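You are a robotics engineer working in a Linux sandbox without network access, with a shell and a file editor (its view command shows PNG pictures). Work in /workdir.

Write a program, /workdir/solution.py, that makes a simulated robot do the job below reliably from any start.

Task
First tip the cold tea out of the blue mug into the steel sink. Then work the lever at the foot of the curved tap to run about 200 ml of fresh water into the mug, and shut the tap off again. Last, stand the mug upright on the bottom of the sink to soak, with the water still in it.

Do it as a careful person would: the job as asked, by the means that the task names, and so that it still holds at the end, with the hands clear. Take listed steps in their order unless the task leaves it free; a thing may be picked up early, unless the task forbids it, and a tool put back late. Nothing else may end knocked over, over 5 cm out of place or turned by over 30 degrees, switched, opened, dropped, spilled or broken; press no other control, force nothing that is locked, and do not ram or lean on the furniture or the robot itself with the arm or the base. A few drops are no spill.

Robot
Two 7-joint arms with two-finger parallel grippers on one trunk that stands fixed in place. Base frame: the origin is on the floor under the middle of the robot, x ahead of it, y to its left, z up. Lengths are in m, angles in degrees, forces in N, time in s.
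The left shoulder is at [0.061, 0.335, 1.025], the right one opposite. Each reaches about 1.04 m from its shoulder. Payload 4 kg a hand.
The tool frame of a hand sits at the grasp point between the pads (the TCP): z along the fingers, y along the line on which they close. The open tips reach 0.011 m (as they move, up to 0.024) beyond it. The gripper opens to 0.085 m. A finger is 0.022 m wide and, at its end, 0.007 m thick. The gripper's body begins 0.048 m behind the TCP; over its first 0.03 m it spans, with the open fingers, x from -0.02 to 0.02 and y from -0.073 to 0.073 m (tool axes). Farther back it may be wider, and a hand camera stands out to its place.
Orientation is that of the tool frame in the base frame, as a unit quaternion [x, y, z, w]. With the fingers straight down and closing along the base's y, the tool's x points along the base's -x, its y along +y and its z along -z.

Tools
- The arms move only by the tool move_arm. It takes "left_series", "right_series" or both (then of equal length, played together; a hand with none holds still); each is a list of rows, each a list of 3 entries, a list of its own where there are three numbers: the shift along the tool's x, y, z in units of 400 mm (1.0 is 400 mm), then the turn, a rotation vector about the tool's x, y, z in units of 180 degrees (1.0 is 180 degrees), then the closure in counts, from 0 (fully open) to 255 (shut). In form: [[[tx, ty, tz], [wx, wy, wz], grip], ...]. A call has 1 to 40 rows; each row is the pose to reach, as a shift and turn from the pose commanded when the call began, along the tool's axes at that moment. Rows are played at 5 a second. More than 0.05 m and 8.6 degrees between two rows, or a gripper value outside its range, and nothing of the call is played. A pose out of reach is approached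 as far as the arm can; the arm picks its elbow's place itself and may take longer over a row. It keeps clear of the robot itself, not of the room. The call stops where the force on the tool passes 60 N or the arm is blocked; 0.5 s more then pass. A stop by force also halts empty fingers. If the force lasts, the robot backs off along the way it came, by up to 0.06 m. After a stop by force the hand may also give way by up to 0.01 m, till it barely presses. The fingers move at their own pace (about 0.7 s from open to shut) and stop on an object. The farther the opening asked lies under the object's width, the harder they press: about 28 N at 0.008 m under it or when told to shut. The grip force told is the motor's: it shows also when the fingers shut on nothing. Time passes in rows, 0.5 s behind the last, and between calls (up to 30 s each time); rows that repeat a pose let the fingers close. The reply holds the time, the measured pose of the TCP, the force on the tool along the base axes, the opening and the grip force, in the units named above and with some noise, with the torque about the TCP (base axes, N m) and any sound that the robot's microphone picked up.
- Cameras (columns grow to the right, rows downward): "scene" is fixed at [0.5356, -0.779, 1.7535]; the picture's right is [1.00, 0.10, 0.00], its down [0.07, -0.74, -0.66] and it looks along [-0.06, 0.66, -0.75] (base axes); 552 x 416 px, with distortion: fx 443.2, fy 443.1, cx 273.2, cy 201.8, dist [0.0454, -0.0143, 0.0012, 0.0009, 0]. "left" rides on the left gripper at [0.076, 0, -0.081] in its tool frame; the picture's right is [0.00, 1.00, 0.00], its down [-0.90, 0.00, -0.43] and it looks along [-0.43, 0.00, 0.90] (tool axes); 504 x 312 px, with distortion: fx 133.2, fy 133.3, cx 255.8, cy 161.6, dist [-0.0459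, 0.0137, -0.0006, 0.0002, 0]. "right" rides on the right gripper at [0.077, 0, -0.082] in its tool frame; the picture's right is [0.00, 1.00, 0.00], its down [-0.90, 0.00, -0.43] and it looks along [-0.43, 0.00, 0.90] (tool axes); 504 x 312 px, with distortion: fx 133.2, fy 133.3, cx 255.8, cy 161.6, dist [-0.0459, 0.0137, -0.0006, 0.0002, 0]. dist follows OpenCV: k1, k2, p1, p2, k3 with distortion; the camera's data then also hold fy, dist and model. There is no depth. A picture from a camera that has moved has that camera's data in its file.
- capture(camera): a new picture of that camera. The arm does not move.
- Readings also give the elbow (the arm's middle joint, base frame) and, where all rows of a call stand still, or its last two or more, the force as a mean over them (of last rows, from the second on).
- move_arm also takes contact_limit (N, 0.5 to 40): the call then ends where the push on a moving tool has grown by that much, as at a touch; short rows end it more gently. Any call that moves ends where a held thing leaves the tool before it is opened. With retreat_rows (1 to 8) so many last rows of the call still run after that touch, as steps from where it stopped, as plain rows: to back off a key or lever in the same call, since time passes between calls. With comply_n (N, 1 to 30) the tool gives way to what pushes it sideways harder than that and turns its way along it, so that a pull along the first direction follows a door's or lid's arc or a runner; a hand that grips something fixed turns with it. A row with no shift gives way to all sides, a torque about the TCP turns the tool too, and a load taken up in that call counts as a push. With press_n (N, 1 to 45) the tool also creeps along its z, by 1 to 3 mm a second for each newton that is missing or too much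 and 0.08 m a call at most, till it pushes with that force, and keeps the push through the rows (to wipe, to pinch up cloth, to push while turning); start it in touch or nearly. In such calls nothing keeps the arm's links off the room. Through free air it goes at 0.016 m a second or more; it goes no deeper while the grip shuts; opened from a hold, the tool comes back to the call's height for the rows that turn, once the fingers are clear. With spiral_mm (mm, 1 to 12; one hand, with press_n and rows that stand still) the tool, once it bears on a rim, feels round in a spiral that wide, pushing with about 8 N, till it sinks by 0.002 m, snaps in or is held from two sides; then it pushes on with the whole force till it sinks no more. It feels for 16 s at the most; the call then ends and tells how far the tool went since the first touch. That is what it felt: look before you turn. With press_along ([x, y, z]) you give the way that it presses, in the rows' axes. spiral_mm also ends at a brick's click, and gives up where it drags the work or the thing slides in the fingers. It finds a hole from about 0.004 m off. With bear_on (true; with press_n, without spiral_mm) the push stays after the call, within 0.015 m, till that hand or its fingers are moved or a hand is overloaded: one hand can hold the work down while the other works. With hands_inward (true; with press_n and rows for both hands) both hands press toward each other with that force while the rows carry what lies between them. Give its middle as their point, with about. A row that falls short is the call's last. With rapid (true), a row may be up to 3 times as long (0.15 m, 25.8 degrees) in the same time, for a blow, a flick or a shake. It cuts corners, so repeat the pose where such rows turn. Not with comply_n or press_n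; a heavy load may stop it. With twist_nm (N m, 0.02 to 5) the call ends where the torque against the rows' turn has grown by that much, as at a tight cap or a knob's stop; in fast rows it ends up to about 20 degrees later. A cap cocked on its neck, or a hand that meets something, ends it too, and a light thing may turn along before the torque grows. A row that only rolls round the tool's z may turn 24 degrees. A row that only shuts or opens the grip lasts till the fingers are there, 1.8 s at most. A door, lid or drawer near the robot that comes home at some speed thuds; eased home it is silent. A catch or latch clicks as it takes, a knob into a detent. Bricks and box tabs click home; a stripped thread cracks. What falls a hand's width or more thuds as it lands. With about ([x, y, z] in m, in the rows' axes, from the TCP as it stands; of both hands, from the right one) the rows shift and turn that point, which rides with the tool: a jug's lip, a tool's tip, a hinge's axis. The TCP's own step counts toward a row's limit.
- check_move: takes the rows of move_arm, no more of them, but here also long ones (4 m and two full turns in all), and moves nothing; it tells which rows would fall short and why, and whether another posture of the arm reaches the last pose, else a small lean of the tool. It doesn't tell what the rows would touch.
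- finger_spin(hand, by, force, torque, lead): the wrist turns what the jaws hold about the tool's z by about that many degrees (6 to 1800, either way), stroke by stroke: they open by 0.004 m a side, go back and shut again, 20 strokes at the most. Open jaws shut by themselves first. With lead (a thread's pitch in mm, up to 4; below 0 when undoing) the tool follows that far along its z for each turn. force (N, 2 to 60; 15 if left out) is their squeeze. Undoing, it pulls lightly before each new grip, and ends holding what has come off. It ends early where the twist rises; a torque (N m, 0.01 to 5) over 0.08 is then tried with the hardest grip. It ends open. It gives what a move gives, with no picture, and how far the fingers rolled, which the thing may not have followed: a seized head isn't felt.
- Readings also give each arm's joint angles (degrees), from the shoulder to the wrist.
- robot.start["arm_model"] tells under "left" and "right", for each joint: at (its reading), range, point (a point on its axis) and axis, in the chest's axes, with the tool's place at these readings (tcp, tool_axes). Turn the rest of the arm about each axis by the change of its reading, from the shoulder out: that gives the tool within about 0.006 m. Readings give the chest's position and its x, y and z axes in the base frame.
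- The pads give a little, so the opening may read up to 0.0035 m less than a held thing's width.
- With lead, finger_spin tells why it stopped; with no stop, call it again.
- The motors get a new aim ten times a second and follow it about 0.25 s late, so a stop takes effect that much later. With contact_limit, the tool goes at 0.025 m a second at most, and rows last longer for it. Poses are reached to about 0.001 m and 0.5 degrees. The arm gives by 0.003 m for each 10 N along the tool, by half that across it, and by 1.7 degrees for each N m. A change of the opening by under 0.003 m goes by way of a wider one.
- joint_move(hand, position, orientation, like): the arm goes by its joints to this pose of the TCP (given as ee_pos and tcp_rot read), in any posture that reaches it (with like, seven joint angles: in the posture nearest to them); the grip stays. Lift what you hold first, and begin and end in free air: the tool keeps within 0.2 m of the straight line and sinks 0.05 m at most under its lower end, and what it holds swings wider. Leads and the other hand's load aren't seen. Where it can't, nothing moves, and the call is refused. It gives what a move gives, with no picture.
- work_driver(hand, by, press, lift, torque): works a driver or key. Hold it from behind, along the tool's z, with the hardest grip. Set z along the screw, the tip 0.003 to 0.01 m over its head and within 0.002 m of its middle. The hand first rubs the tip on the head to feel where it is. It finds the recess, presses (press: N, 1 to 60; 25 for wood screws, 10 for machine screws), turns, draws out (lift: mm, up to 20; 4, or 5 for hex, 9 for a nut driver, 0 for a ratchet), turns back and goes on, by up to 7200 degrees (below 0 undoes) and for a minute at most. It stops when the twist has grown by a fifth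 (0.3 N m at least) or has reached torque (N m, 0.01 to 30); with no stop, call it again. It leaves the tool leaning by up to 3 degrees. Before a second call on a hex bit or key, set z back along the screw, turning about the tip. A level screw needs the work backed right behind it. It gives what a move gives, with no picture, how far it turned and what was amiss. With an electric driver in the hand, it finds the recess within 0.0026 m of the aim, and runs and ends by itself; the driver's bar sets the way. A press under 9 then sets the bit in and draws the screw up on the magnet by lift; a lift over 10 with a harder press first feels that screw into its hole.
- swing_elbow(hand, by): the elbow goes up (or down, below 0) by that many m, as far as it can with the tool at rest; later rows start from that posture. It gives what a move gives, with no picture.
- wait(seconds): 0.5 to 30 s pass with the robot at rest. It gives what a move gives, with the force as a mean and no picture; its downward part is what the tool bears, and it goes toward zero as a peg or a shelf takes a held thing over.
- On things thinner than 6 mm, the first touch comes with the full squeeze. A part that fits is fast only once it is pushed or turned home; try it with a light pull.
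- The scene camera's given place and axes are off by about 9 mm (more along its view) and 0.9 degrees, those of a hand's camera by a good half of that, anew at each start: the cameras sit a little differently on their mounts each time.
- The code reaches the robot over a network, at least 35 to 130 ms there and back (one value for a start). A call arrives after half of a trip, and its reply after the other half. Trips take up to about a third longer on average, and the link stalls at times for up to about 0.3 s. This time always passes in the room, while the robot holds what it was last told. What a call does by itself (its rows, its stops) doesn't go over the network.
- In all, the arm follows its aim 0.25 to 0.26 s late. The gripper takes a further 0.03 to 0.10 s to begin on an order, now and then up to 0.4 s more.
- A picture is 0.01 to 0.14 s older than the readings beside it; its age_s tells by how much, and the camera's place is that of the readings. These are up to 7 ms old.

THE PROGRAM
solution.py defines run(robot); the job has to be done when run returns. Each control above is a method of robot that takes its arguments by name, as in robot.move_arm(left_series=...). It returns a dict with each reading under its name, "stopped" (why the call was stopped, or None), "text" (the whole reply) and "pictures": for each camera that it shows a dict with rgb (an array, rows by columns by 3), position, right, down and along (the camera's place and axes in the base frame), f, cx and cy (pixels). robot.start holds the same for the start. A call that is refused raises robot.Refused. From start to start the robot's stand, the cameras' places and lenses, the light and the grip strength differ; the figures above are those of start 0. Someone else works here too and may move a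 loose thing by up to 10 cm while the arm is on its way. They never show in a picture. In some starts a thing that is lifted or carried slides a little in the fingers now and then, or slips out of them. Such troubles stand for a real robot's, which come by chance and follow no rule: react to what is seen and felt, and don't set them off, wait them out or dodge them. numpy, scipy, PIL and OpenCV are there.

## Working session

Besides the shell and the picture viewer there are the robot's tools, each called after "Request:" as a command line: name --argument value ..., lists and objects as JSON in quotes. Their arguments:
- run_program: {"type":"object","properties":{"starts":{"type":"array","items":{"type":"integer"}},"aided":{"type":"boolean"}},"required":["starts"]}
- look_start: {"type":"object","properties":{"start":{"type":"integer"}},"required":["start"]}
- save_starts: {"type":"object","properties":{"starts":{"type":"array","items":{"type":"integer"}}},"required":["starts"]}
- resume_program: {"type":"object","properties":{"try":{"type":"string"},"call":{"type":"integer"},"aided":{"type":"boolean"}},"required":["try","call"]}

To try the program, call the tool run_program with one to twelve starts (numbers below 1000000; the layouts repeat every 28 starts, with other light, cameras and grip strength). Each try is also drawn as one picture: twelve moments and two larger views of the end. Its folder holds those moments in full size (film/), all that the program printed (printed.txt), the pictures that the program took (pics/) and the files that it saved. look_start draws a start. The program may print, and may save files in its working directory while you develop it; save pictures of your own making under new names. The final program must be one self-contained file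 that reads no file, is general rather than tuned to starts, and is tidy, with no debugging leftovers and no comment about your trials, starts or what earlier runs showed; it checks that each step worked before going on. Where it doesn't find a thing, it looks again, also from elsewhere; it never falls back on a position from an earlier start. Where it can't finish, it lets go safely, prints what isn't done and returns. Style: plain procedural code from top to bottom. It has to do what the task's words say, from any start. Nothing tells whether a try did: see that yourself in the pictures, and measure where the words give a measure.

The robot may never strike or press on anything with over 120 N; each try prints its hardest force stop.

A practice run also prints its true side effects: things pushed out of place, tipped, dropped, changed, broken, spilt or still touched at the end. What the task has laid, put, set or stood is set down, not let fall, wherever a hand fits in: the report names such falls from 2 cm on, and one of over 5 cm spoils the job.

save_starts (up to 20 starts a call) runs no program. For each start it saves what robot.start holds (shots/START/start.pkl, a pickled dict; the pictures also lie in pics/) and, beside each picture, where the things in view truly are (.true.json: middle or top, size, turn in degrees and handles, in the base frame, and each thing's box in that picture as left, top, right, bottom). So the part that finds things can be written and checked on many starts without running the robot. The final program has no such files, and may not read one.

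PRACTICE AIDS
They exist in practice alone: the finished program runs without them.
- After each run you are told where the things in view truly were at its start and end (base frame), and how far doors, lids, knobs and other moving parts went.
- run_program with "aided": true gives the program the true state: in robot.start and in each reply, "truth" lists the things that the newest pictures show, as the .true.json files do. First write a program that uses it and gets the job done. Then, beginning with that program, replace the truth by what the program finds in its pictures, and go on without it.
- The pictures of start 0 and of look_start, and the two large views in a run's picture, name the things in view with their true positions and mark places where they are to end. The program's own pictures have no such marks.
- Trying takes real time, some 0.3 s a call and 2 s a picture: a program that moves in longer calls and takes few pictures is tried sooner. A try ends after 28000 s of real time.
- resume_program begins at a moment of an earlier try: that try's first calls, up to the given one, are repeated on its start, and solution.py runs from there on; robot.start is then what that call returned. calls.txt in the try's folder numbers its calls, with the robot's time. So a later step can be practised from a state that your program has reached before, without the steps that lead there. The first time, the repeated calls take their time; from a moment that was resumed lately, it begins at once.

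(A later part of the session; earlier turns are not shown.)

View /tmp/sheet0.png

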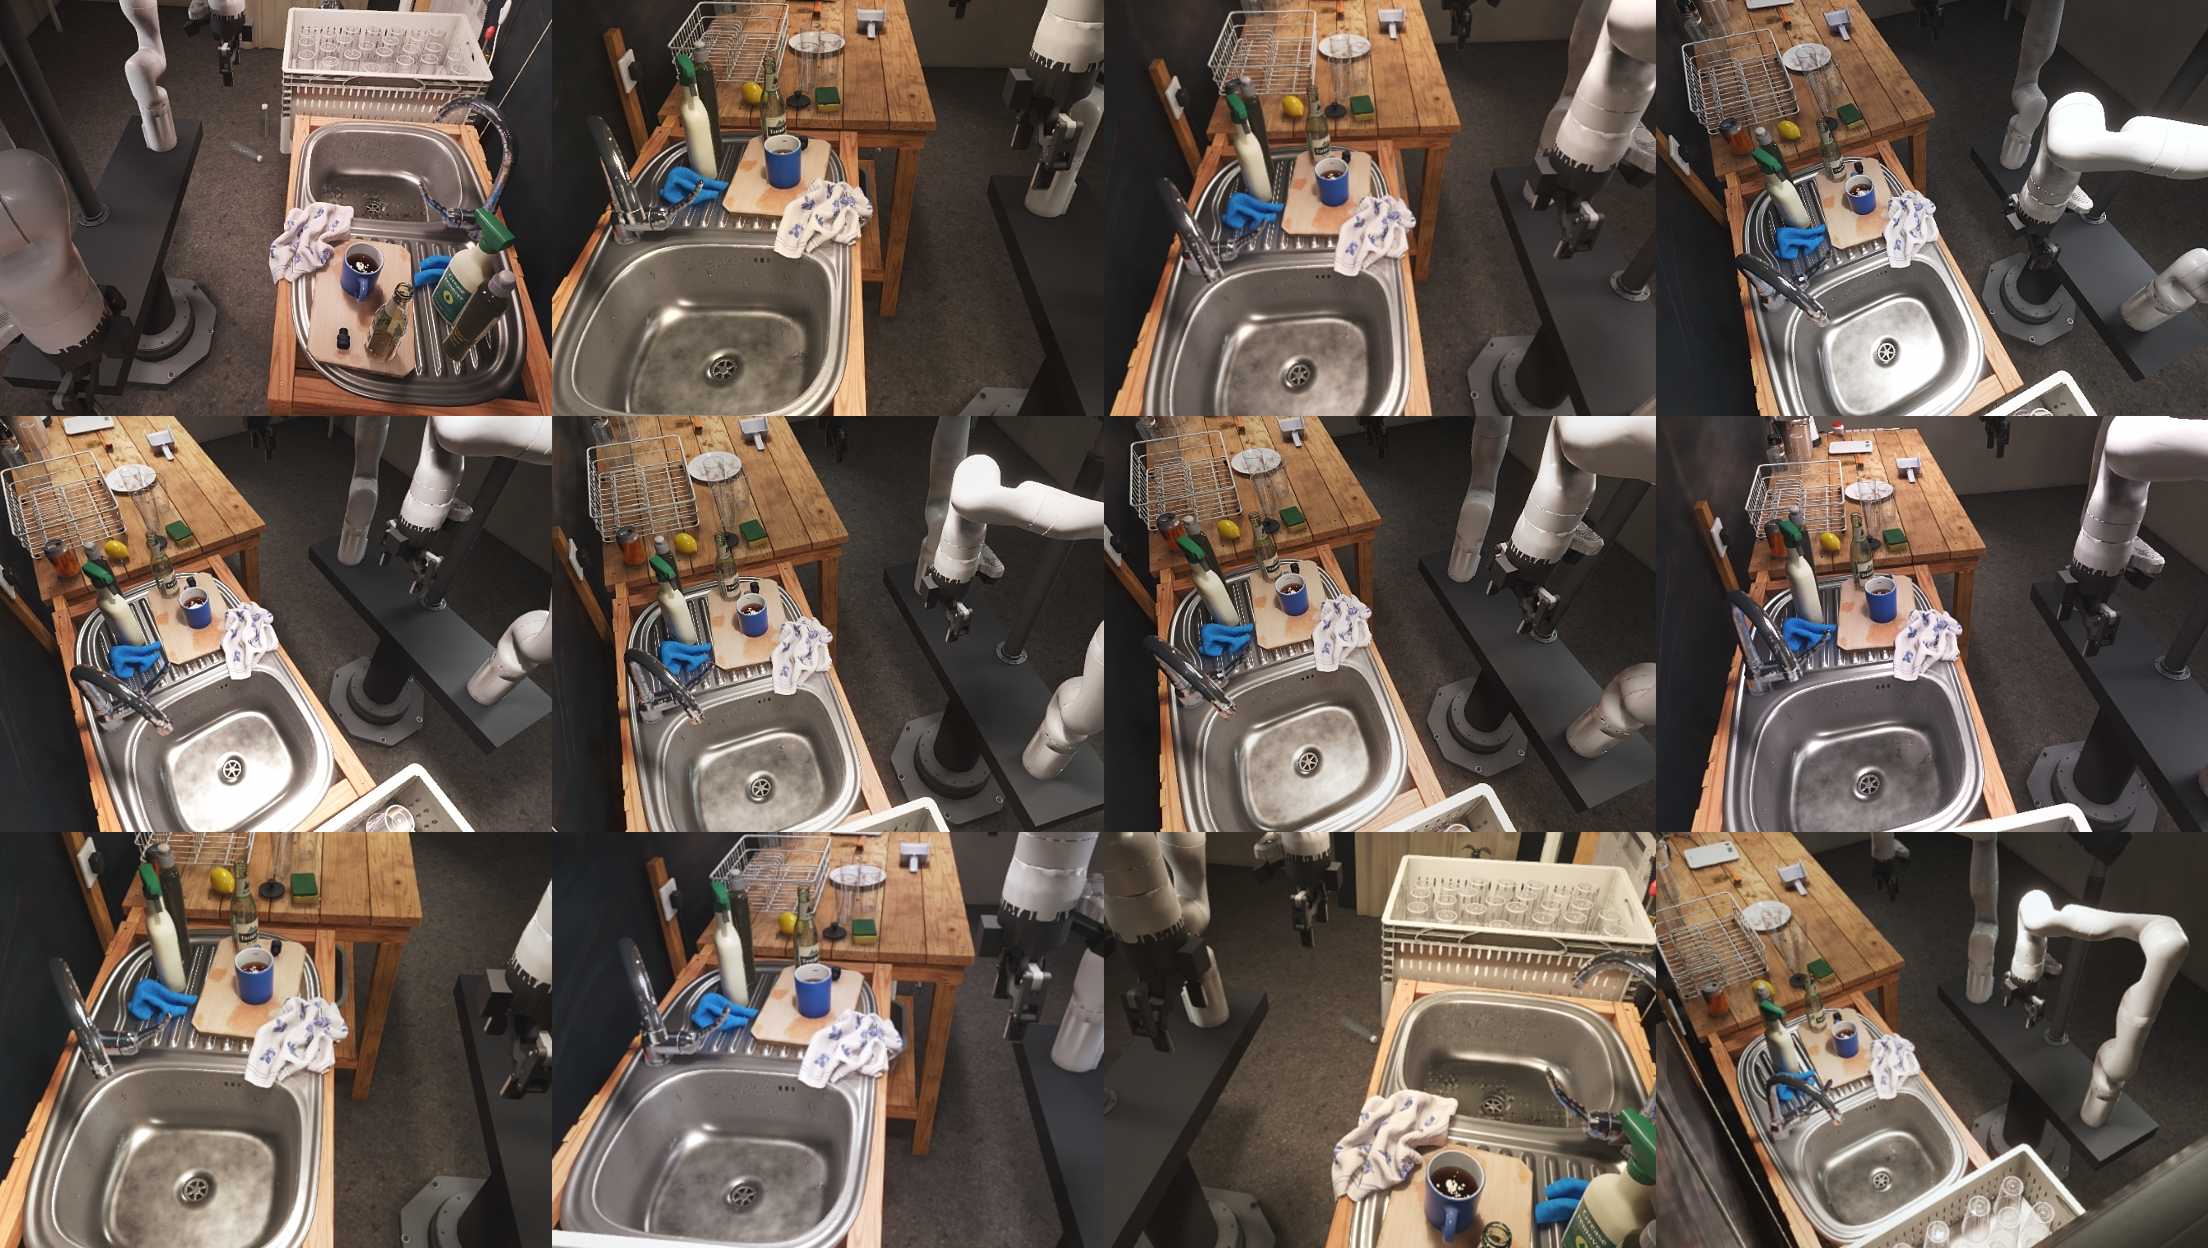

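View /tmp/sheet1.png

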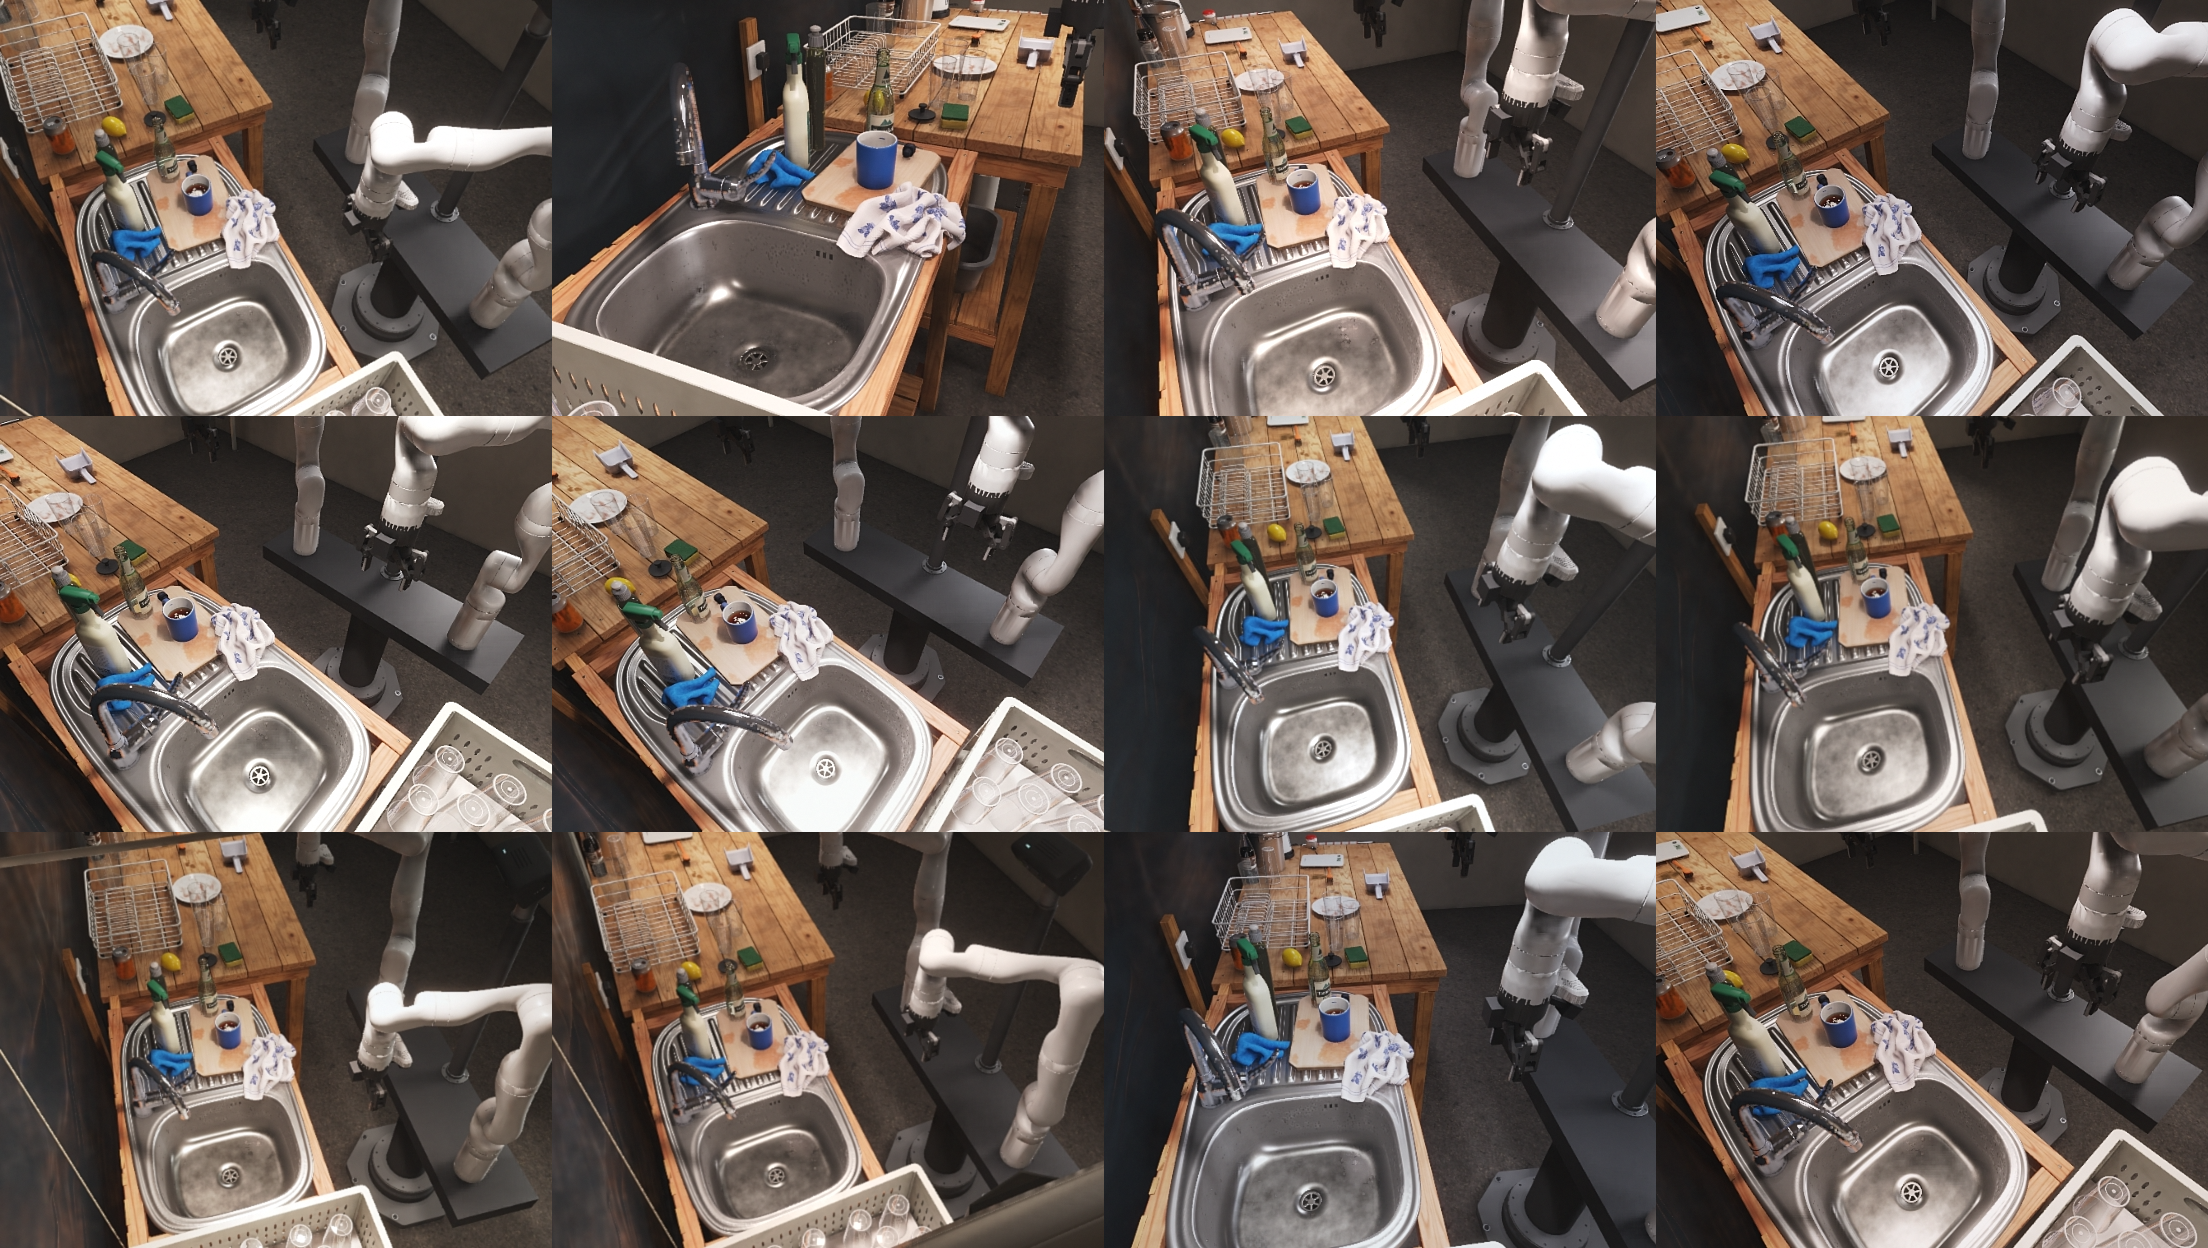

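View /tmp/sheet2.png

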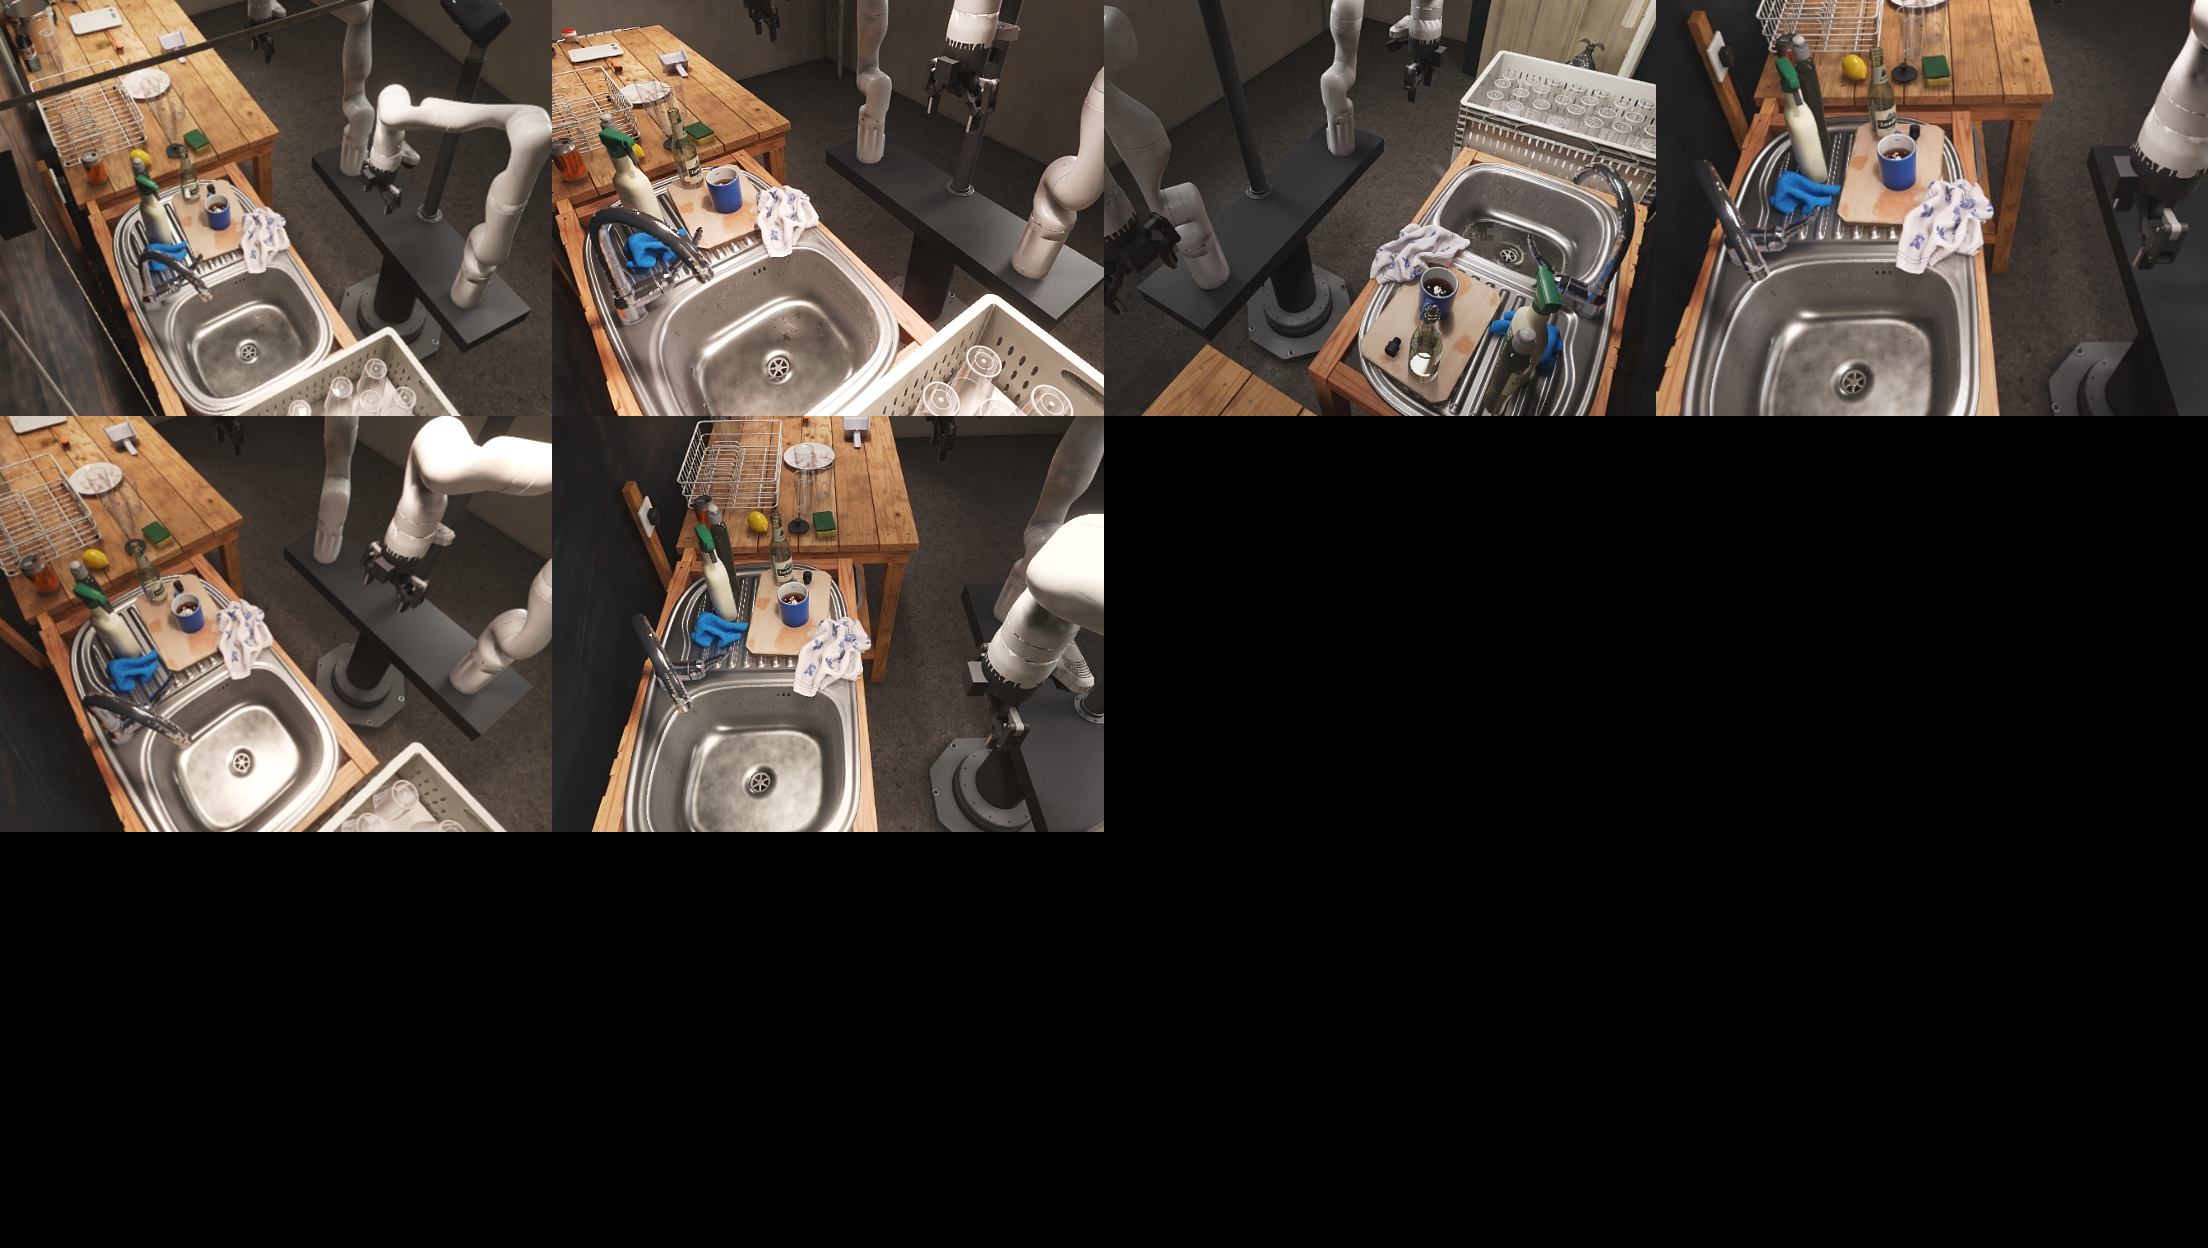

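```bash
cd /workdir; mkdir -p dev; cat > dev/cam.py <<'E'
import json,pickle,numpy as np,cv2
from PIL import Image
def load(path):
    c=json.load(open(path+'.json')); c['rgb']=np.array(Image.open(path+'.png').convert('RGB')); return c
def Rm(c): return np.array([c['right'],c['down'],c['along']],float)
def proj(c,P):
    P=np.atleast_2d(np.asarray(P,float)); q=(P-np.array(c['position']))@Rm(c).T
    x=q[:,0]/q[:,2];y=q[:,1]/q[:,2];k1,k2,p1,p2,k3=c.get('dist',[0]*5)
    r2=x*x+y*y;d=1+k1*r2+k2*r2*r2+k3*r2**3
    xd=x*d+2*p1*x*y+p2*(r2+2*x*x);yd=y*d+p1*(r2+2*y*y)+2*p2*x*y
    return np.stack([c['f']*xd+c['cx'],c.get('fy',c['f'])*yd+c['cy']],1)
def ray(c,uv):
    uv=np.atleast_2d(np.asarray(uv,float))
    K=np.array([[c['f'],0,c['cx']],[0,c.get('fy',c['f']),c['cy']],[0,0,1]])
    n=cv2.undistortPointsIter(uv[:,None,:],K,np.array(c['dist'],float),None,None,(3,50,1e-9))[:,0]
    d=np.c_[n,np.ones(len(n))]@Rm(c)
    return d/np.linalg.norm(d,axis=1)[:,None]
def tri(obs):
    A=np.zeros((3,3));b=np.zeros(3)
    for c,uv,*off in obs:
        d=ray(c,uv)[0];M=np.eye(3)-np.outer(d,d);A+=M;b+=M@(np.array(c['position'])-(off[0] if off else 0))
    return np.linalg.solve(A,b)
def off(s):
    t=json.load(open(f'/workdir/shots/{s}/pics/000_scene.true.json'))
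    k=[x for x in t['things'] if x['name']=='sink bowl'][0]
    return np.array(k['top'])-[0.755,0.12,0.731]
E
cat > /tmp/a.py <<'E'
import sys;sys.path.insert(0,'/workdir/dev')
from cam import *
W=Image.new('RGB',(600*3,600*2))
for i,s in enumerate([13,1,25,0,26,8]):
    c=load(f'shots/{s}/pics/000_scene'); u,v=proj(c,np.array([0.92,-0.03,1.0])+off(s))[0].astype(int)
    print(s,u-100,v-100)
    W.paste(Image.fromarray(c['rgb']).crop((u-100,v-100,u+100,v+100)).resize((600,600),Image.BICUBIC),(i%3*600,i//3*600))
W.save('/tmp/v.png')
E
python3 /tmp/a.py
```

```text
13 39 76
1 -21 103
25 -9 180
0 369 89
26 387 159
8 -13 110
```

View /tmp/v.png

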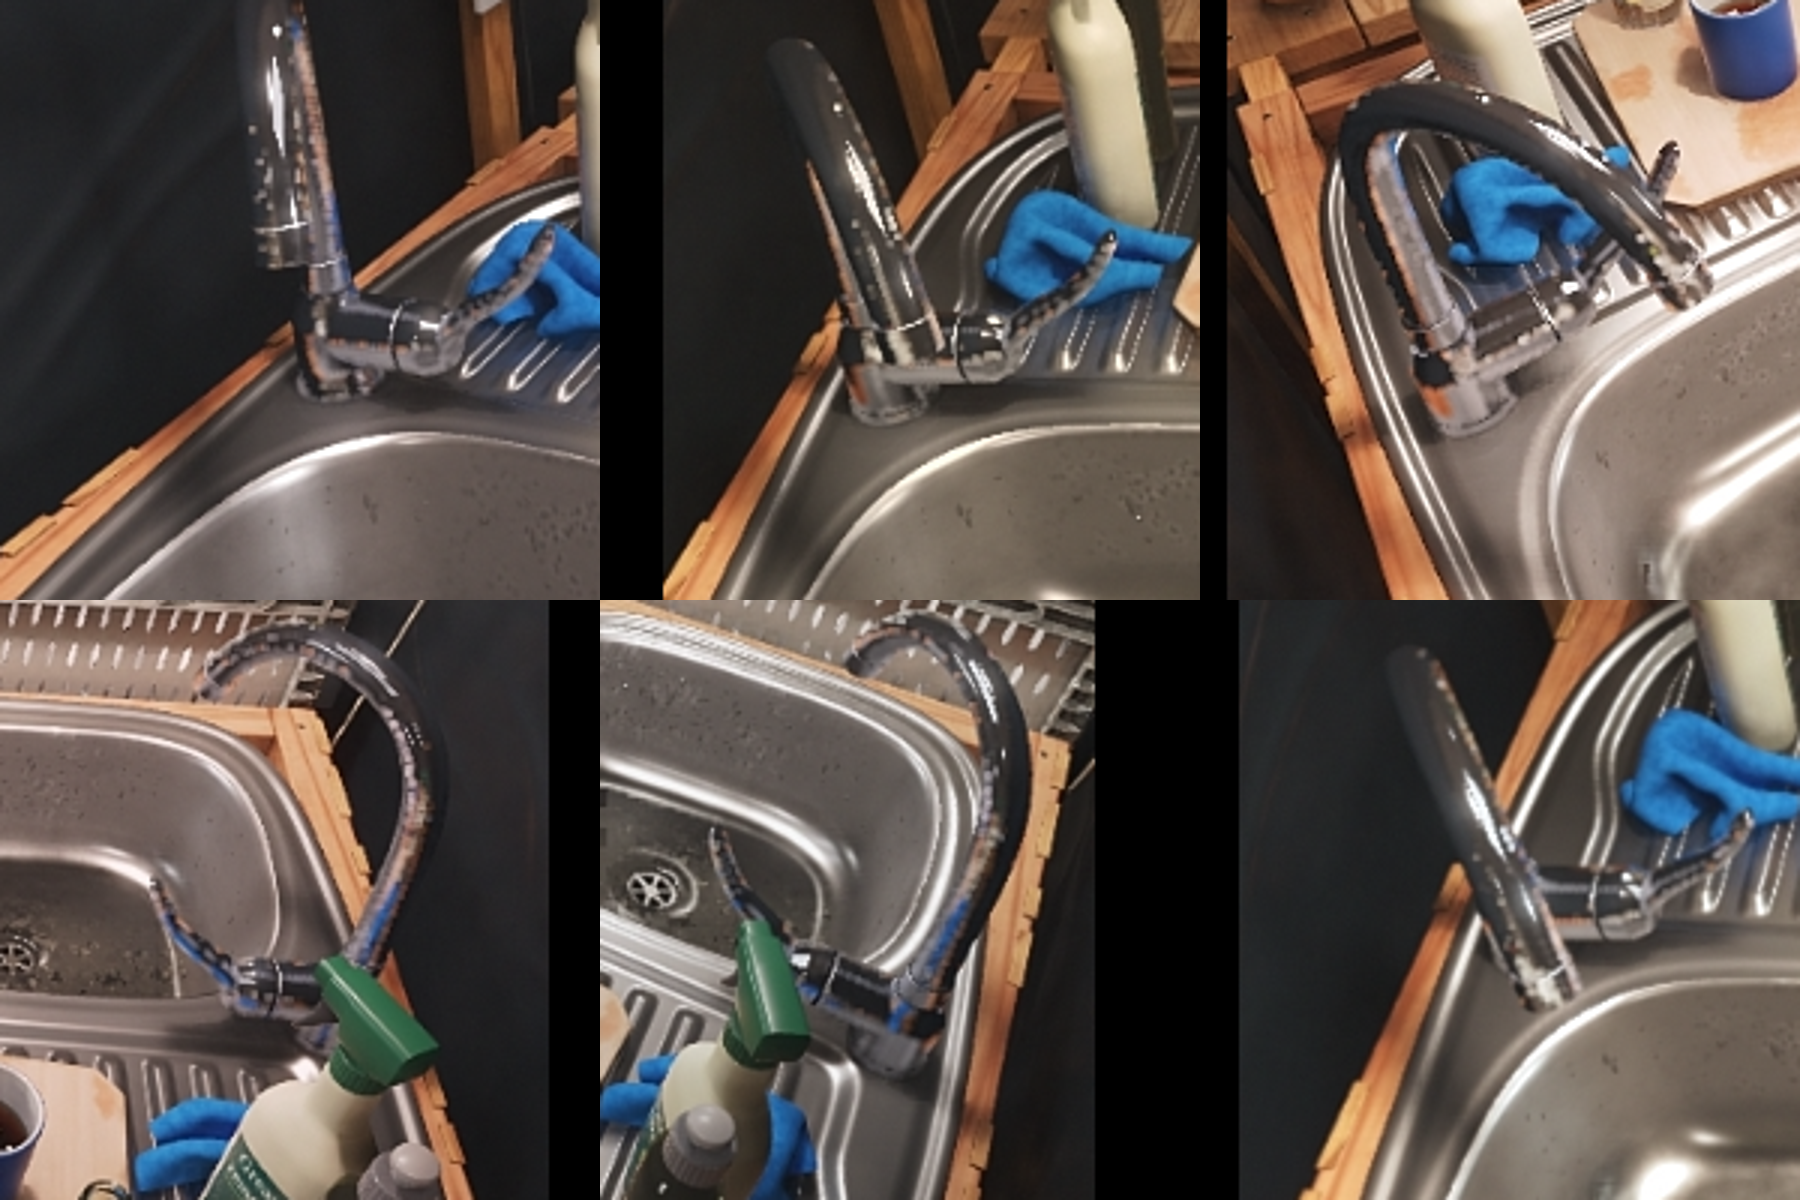

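```bash
cd /workdir; cat > /tmp/a.py <<'E'
import sys;sys.path.insert(0,'/workdir/dev')
from cam import *
S=[13,1,25,0,26,8]; O=[(39,76),(-21,103),(-9,180),(369,89),(387,159),(-13,110)]
C=[load(f'shots/{s}/pics/000_scene') for s in S]
pts={'lever tip':[(551,229),(1112,235),(1671,144),(153,876),(714,829),(1747,814)],
'lever root':[(450,330),(1010,330),(1592,278),(232,980),(785,955),(1652,888)],
'barrel ring':[(410,332),(968,345),(1555,308),(278,987),(828,980),(1620,903)],
'spout':[(284,266),(897,362),(1690,300),(207,697),(856,668),(1552,1003)],
'base':[(338,385),(890,405),(1472,412),None,(886,1055),None],
}
for n,p in pts.items():
    obs=[]
    for i,q in enumerate(p):
        if q: obs.append((C[i],((q[0]-i%3*600)/3+O[i][0]-.5,(q[1]-i//3*600)/3+O[i][1]-.5),off(S[i])))
    X=tri(obs); print(n,X.round(4),[ (proj(c,X+o)[0]-uv).round(1).tolist() for c,uv,o in obs])
for s in range(30):
    st=pickle.load(open(f'shots/{s}/start.pkl','rb'))
    print(s,st['left_ee_pos'],st['left_tcp_rot'],st['right_ee_pos'],st['left_joint angles'],st['pictures']['left']['f'],st['pictures']['left']['rgb'].shape,st['pictures']['scene']['rgb'].shape, st['chest position'])
E
python3 /tmp/a.py
```

```text
lever tip [ 0.7872 -0.067   1.0432] [[-7.9, 7.2], [6.3, -8.1], [2.6, -4.8], [-2.4, 3.3], [1.7, -1.1], [-6.2, 2.3]]
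lever root [ 0.8652 -0.0783  0.9545] [[-5.7, 6.5], [7.8, -6.2], [-2.0, -4.8], [-3.1, 0.9], [1.2, -0.2], [-6.3, 3.2]]
barrel ring [ 0.8948 -0.0763  0.9451] [[-6.1, 7.6], [7.0, -7.1], [-3.1, -4.4], [-6.6, 1.4], [-0.6, -0.9], [-10.3, 1.2]]
spout [0.8379 0.102  1.0882] [[-6.6, 9.3], [12.2, -7.7], [0.7, -4.8], [-2.3, 0.3], [4.4, 0.4], [-7.2, 0.9]]
base [ 0.959  -0.0737  0.8893] [[-7.8, 8.7], [6.2, -5.4], [-0.5, -5.2], [2.0, -0.1]]
0 [0.3508, 0.1361, 1.1584] [0.0, 1.0, 0.0, 0.0] [0.3056, -0.5795, 1.1776] [15.8, 5.8, -20.2, 80.2, 2.0, 94.4, 144.3] 133.2 (312, 504, 3) (416, 552, 3) [0.0, -0.0001, 1.0248]
1 [0.3485, 0.1415, 1.1969] [0.0, 1.0, 0.0, 0.0] [0.321, -0.5634, 1.1689] [33.4, 5.0, 0.6, 73.6, -0.1, 101.5, 147.1] 133.2 (312, 504, 3) (416, 552, 3) [0.0, 0.0, 1.0246]
2 [0.3336, 0.1736, 1.1913] [0.0, 1.0, 0.0, 0.0] [0.3193, -0.5635, 1.1313] [32.0, 0.7, 2.6, 79.2, 0.0, 100.1, 150.5] 133.2 (312, 504, 3) (416, 552, 3) [0.0001, -0.0001, 1.0247]
3 [0.4361, 0.1454, 1.1311] [0.0, 1.0, 0.0, 0.0] [0.3052, -0.5796, 1.1881] [-2.6, 19.0, -42.6, 73.0, 12.7, 92.7, 142.2] 133.2 (312, 504, 3) (416, 552, 3) [0.0001, -0.0, 1.0248]
4 [0.3545, 0.1258, 1.1908] [0.0, 1.0, 0.0, 0.0] [0.3171, -0.5637, 1.1311] [31.0, 6.9, -4.2, 72.6, 0.5, 100.6, 144.9] 133.2 (312, 504, 3) (416, 552, 3) [-0.0, 0.0002, 1.0247]
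5 [0.3412, 0.1587, 1.2069] [0.0, 1.0, 0.0, 0.0] [0.3211, -0.5626, 1.1675] [29.1, 3.2, -2.2, 73.6, 0.1, 103.2, 148.7] 133.2 (312, 504, 3) (416, 552, 3) [0.0001, -0.0001, 1.0248]
6 [0.3407, 0.1597, 1.2166] [0.0, 1.0, 0.0, 0.0] [0.302, -0.5804, 1.1312] [31.4, 3.3, 0.4, 71.7, 0.0, 104.9, 149.0] 133.2 (312, 504, 3) (416, 552, 3) [-0.0002, -0.0, 1.0247]
7 [0.4184, 0.1911, 1.1311] [0.0, 1.0, 0.0, 0.0] [0.3212, -0.5631, 1.1871] [-13.4, 14.0, -45.7, 79.1, 10.0, 90.9, 148.8] 133.2 (312, 504, 3) (416, 552, 3) [-0.0002, -0.0003, 1.0248]
8 [0.3295, 0.1808, 1.2039] [0.0, 1.0, 0.0, 0.0] [0.3214, -0.563, 1.1916] [29.6, 0.1, 1.0, 77.4, 0.0, 102.4, 151.4] 133.2 (312, 504, 3) (416, 552, 3) [-0.0001, -0.0, 1.0247]
9 [0.3623, 0.1011, 1.1711] [0.0, 1.0, 0.0, 0.0] [0.3053, -0.5798, 1.2073] [35.8, 9.3, -1.5, 73.4, 0.2, 97.4, 142.8] 133.2 (312, 504, 3) (416, 552, 3) [0.0001, -0.0002, 1.0248]
10 [0.4259, 0.1729, 1.1311] [0.0, 1.0, 0.0, 0.0] [0.3445, -0.1513, 1.1675] [1.5, 13.5, -28.8, 77.1, 6.5, 91.0, 150.5] 133.2 (312, 504, 3) (416, 552, 3) [0.0001, -0.0002, 1.0247]
11 [0.3284, 0.1836, 1.2202] [0.0, 1.0, 0.0, 0.0] [0.3215, -0.5626, 1.1599] [30.1, 0.3, 1.8, 74.1, 0.0, 105.5, 151.7] 133.2 (312, 504, 3) (416, 552, 3) [-0.0001, -0.0001, 1.0248]
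12 [0.4315, 0.1583, 1.1312] [0.0, 1.0, 0.0, 0.001] [0.3006, -0.5798, 1.1313] [4.0, 15.1, -28.6, 75.2, 7.2, 91.4, 148.4] 133.2 (312, 504, 3) (416, 552, 3) [-0.0, 0.0002, 1.0247]
13 [0.3489, 0.1408, 1.188] [0.0, 1.0, 0.0, 0.0] [0.4103, -0.2077, 1.1309] [24.0, 5.2, -10.3, 75.1, 0.9, 99.8, 145.9] 133.2 (312, 504, 3) (416, 552, 3) [-0.0, -0.0, 1.0249]
14 [0.3479, 0.1425, 1.1713] [0.0, 1.0, 0.0, 0.0] [0.3212, -0.5627, 1.1667] [33.3, 4.2, 0.6, 79.1, 0.0, 96.7, 147.3] 133.2 (312, 504, 3) (416, 552, 3) [-0.0, -0.0001, 1.0247]
15 [0.3379, 0.1658, 1.1707] [0.0, 1.0, 0.0, 0.0] [0.3, -0.5796, 1.1637] [18.4, 1.8, -12.5, 81.9, 0.4, 96.4, 149.2] 133.2 (312, 504, 3) (416, 552, 3) [0.0002, -0.0, 1.0247]
16 [0.4242, 0.1773, 1.1517] [0.0, 1.0, 0.0, 0.0] [0.318, -0.5641, 1.131] [-7.6, 15.1, -41.9, 73.5, 10.1, 95.1, 147.6] 133.2 (312, 504, 3) (416, 552, 3) [0.0001, -0.0, 1.0247]
17 [0.3256, 0.1883, 1.2151] [0.0, 1.0, 0.0, 0.0] [0.3192, -0.5636, 1.1312] [35.5, -0.7, 7.6, 76.1, 0.1, 104.6, 152.1] 133.2 (312, 504, 3) (416, 552, 3) [0.0, 0.0001, 1.0248]
18 [0.3591, 0.1116, 1.2149] [0.0, 1.0, 0.0, 0.0] [0.3054, -0.5795, 1.2111] [32.7, 9.4, -4.2, 65.1, 0.7, 105.6, 143.4] 133.2 (312, 504, 3) (416, 552, 3) [0.0001, -0.0001, 1.0247]
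19 [0.4036, 0.2205, 1.1756] [0.0, 1.0, 0.0, 0.0] [0.3178, -0.5641, 1.131] [3.7, 7.4, -16.5, 75.1, 2.1, 97.8, 160.2] 133.2 (312, 504, 3) (416, 552, 3) [0.0001, 0.0, 1.0246]
20 [0.3979, 0.2306, 1.1311] [0.0, 1.0, 0.0, 0.0] [0.3184, -0.5637, 1.131] [11.9, 5.3, -4.8, 85.3, 0.4, 89.4, 163.3] 133.2 (312, 504, 3) (416, 552, 3) [0.0001, -0.0, 1.0248]
21 [0.3522, 0.1321, 1.1672] [0.0, 1.0, 0.0, 0.0] [0.2995, -0.5793, 1.131] [30.5, 5.6, -3.8, 78.3, 0.4, 96.1, 145.7] 133.2 (312, 504, 3) (416, 552, 3) [-0.0002, 0.0001, 1.0249]
22 [0.4301, 0.1624, 1.131] [0.0, 1.0, 0.0, 0.0] [0.321, -0.5632, 1.1964] [-1.5, 15.7, -35.8, 75.5, 9.1, 91.6, 147.0] 133.2 (312, 504, 3) (416, 552, 3) [0.0002, -0.0001, 1.0249]
23 [0.4034, 0.221, 1.1788] [0.0, 1.0, 0.0, 0.001] [0.3186, -0.5637, 1.1312] [135.6, -21.9, 89.5, 76.7, 22.4, 102.4, 139.0] 133.2 (312, 504, 3) (416, 552, 3) [0.0001, -0.0001, 1.0247]
24 [0.3411, 0.1586, 1.1921] [0.0, 1.0, 0.0, 0.0] [0.3214, -0.5628, 1.2128] [29.3, 2.8, -1.9, 76.9, 0.1, 100.4, 148.8] 133.2 (312, 504, 3) (416, 552, 3) [0.0001, -0.0001, 1.0246]
25 [0.3313, 0.1779, 1.2079] [0.0, 1.0, 0.0, 0.0] [0.3215, -0.5628, 1.1745] [36.3, 0.5, 7.4, 76.3, -0.1, 103.2, 151.1] 133.2 (312, 504, 3) (416, 552, 3) [-0.0001, 0.0001, 1.0248]
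26 [0.4124, 0.2034, 1.1625] [0.0, 1.0, 0.0, 0.0] [0.3212, -0.5626, 1.1961] [-5.0, 10.4, -31.1, 75.1, 5.4, 95.9, 154.8] 133.2 (312, 504, 3) (416, 552, 3) [-0.0, -0.0001, 1.0247]
27 [0.3443, 0.152, 1.1698] [0.0, 1.0, 0.0, 0.0] [0.3182, -0.5639, 1.1312] [17.9, 3.6, -15.1, 80.2, 1.0, 96.3, 147.1] 133.2 (312, 504, 3) (416, 552, 3) [-0.0, -0.0002, 1.0247]
28 [0.3561, 0.1214, 1.1907] [0.0, 1.0, 0.0, 0.0] [0.3016, -0.5802, 1.1586] [31.1, 7.4, -4.6, 72.0, 0.6, 100.6, 144.4] 133.2 (312, 504, 3) (416, 552, 3) [-0.0, 0.0, 1.0247]
29 [0.4024, 0.2227, 1.168] [0.0, 1.0, 0.0, 0.0] [0.321, -0.5632, 1.1683] [134.5, -23.4, 86.9, 79.1, 23.8, 101.2, 137.1] 133.2 (312, 504, 3) (416, 552, 3) [-0.0001, 0.0, 1.0247]
```

```bash
cd /workdir; cat > /tmp/a.py <<'E'
import sys;sys.path.insert(0,'/workdir/dev')
from cam import *
from PIL import ImageDraw
W=Image.new('RGB',(600*3,600*2))
for i,s in enumerate([2,9,14,25,7,26]):
    st=pickle.load(open(f'shots/{s}/start.pkl','rb'))
    p=np.array(st['left_ee_pos'])
    c=load(f'shots/{s}/pics/000_scene'); u,v=proj(c,p+[0,0,.1])[0].astype(int)
    im=Image.fromarray((255*(c['rgb']/255)**.6).astype('uint8')).crop((u-100,v-100,u+100,v+100)).resize((600,600),Image.BICUBIC)
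    d=ImageDraw.Draw(im)
    for q,col in [(p,'red'),(p+[-.076,0,.081],'lime'),(p+[0,0,.1],'yellow'),(p+[0,0,.2],'yellow'),(p+[.076,0,.081],'cyan')]:
        a,b=(proj(c,q)[0]-[u-100,v-100]+.5)*3; d.ellipse((a-3,b-3,a+3,b+3),fill=col)
    W.paste(im,(i%3*600,i//3*600))
W.save('/tmp/v.png')
E
python3 /tmp/a.py
```

```text
(no output)
```

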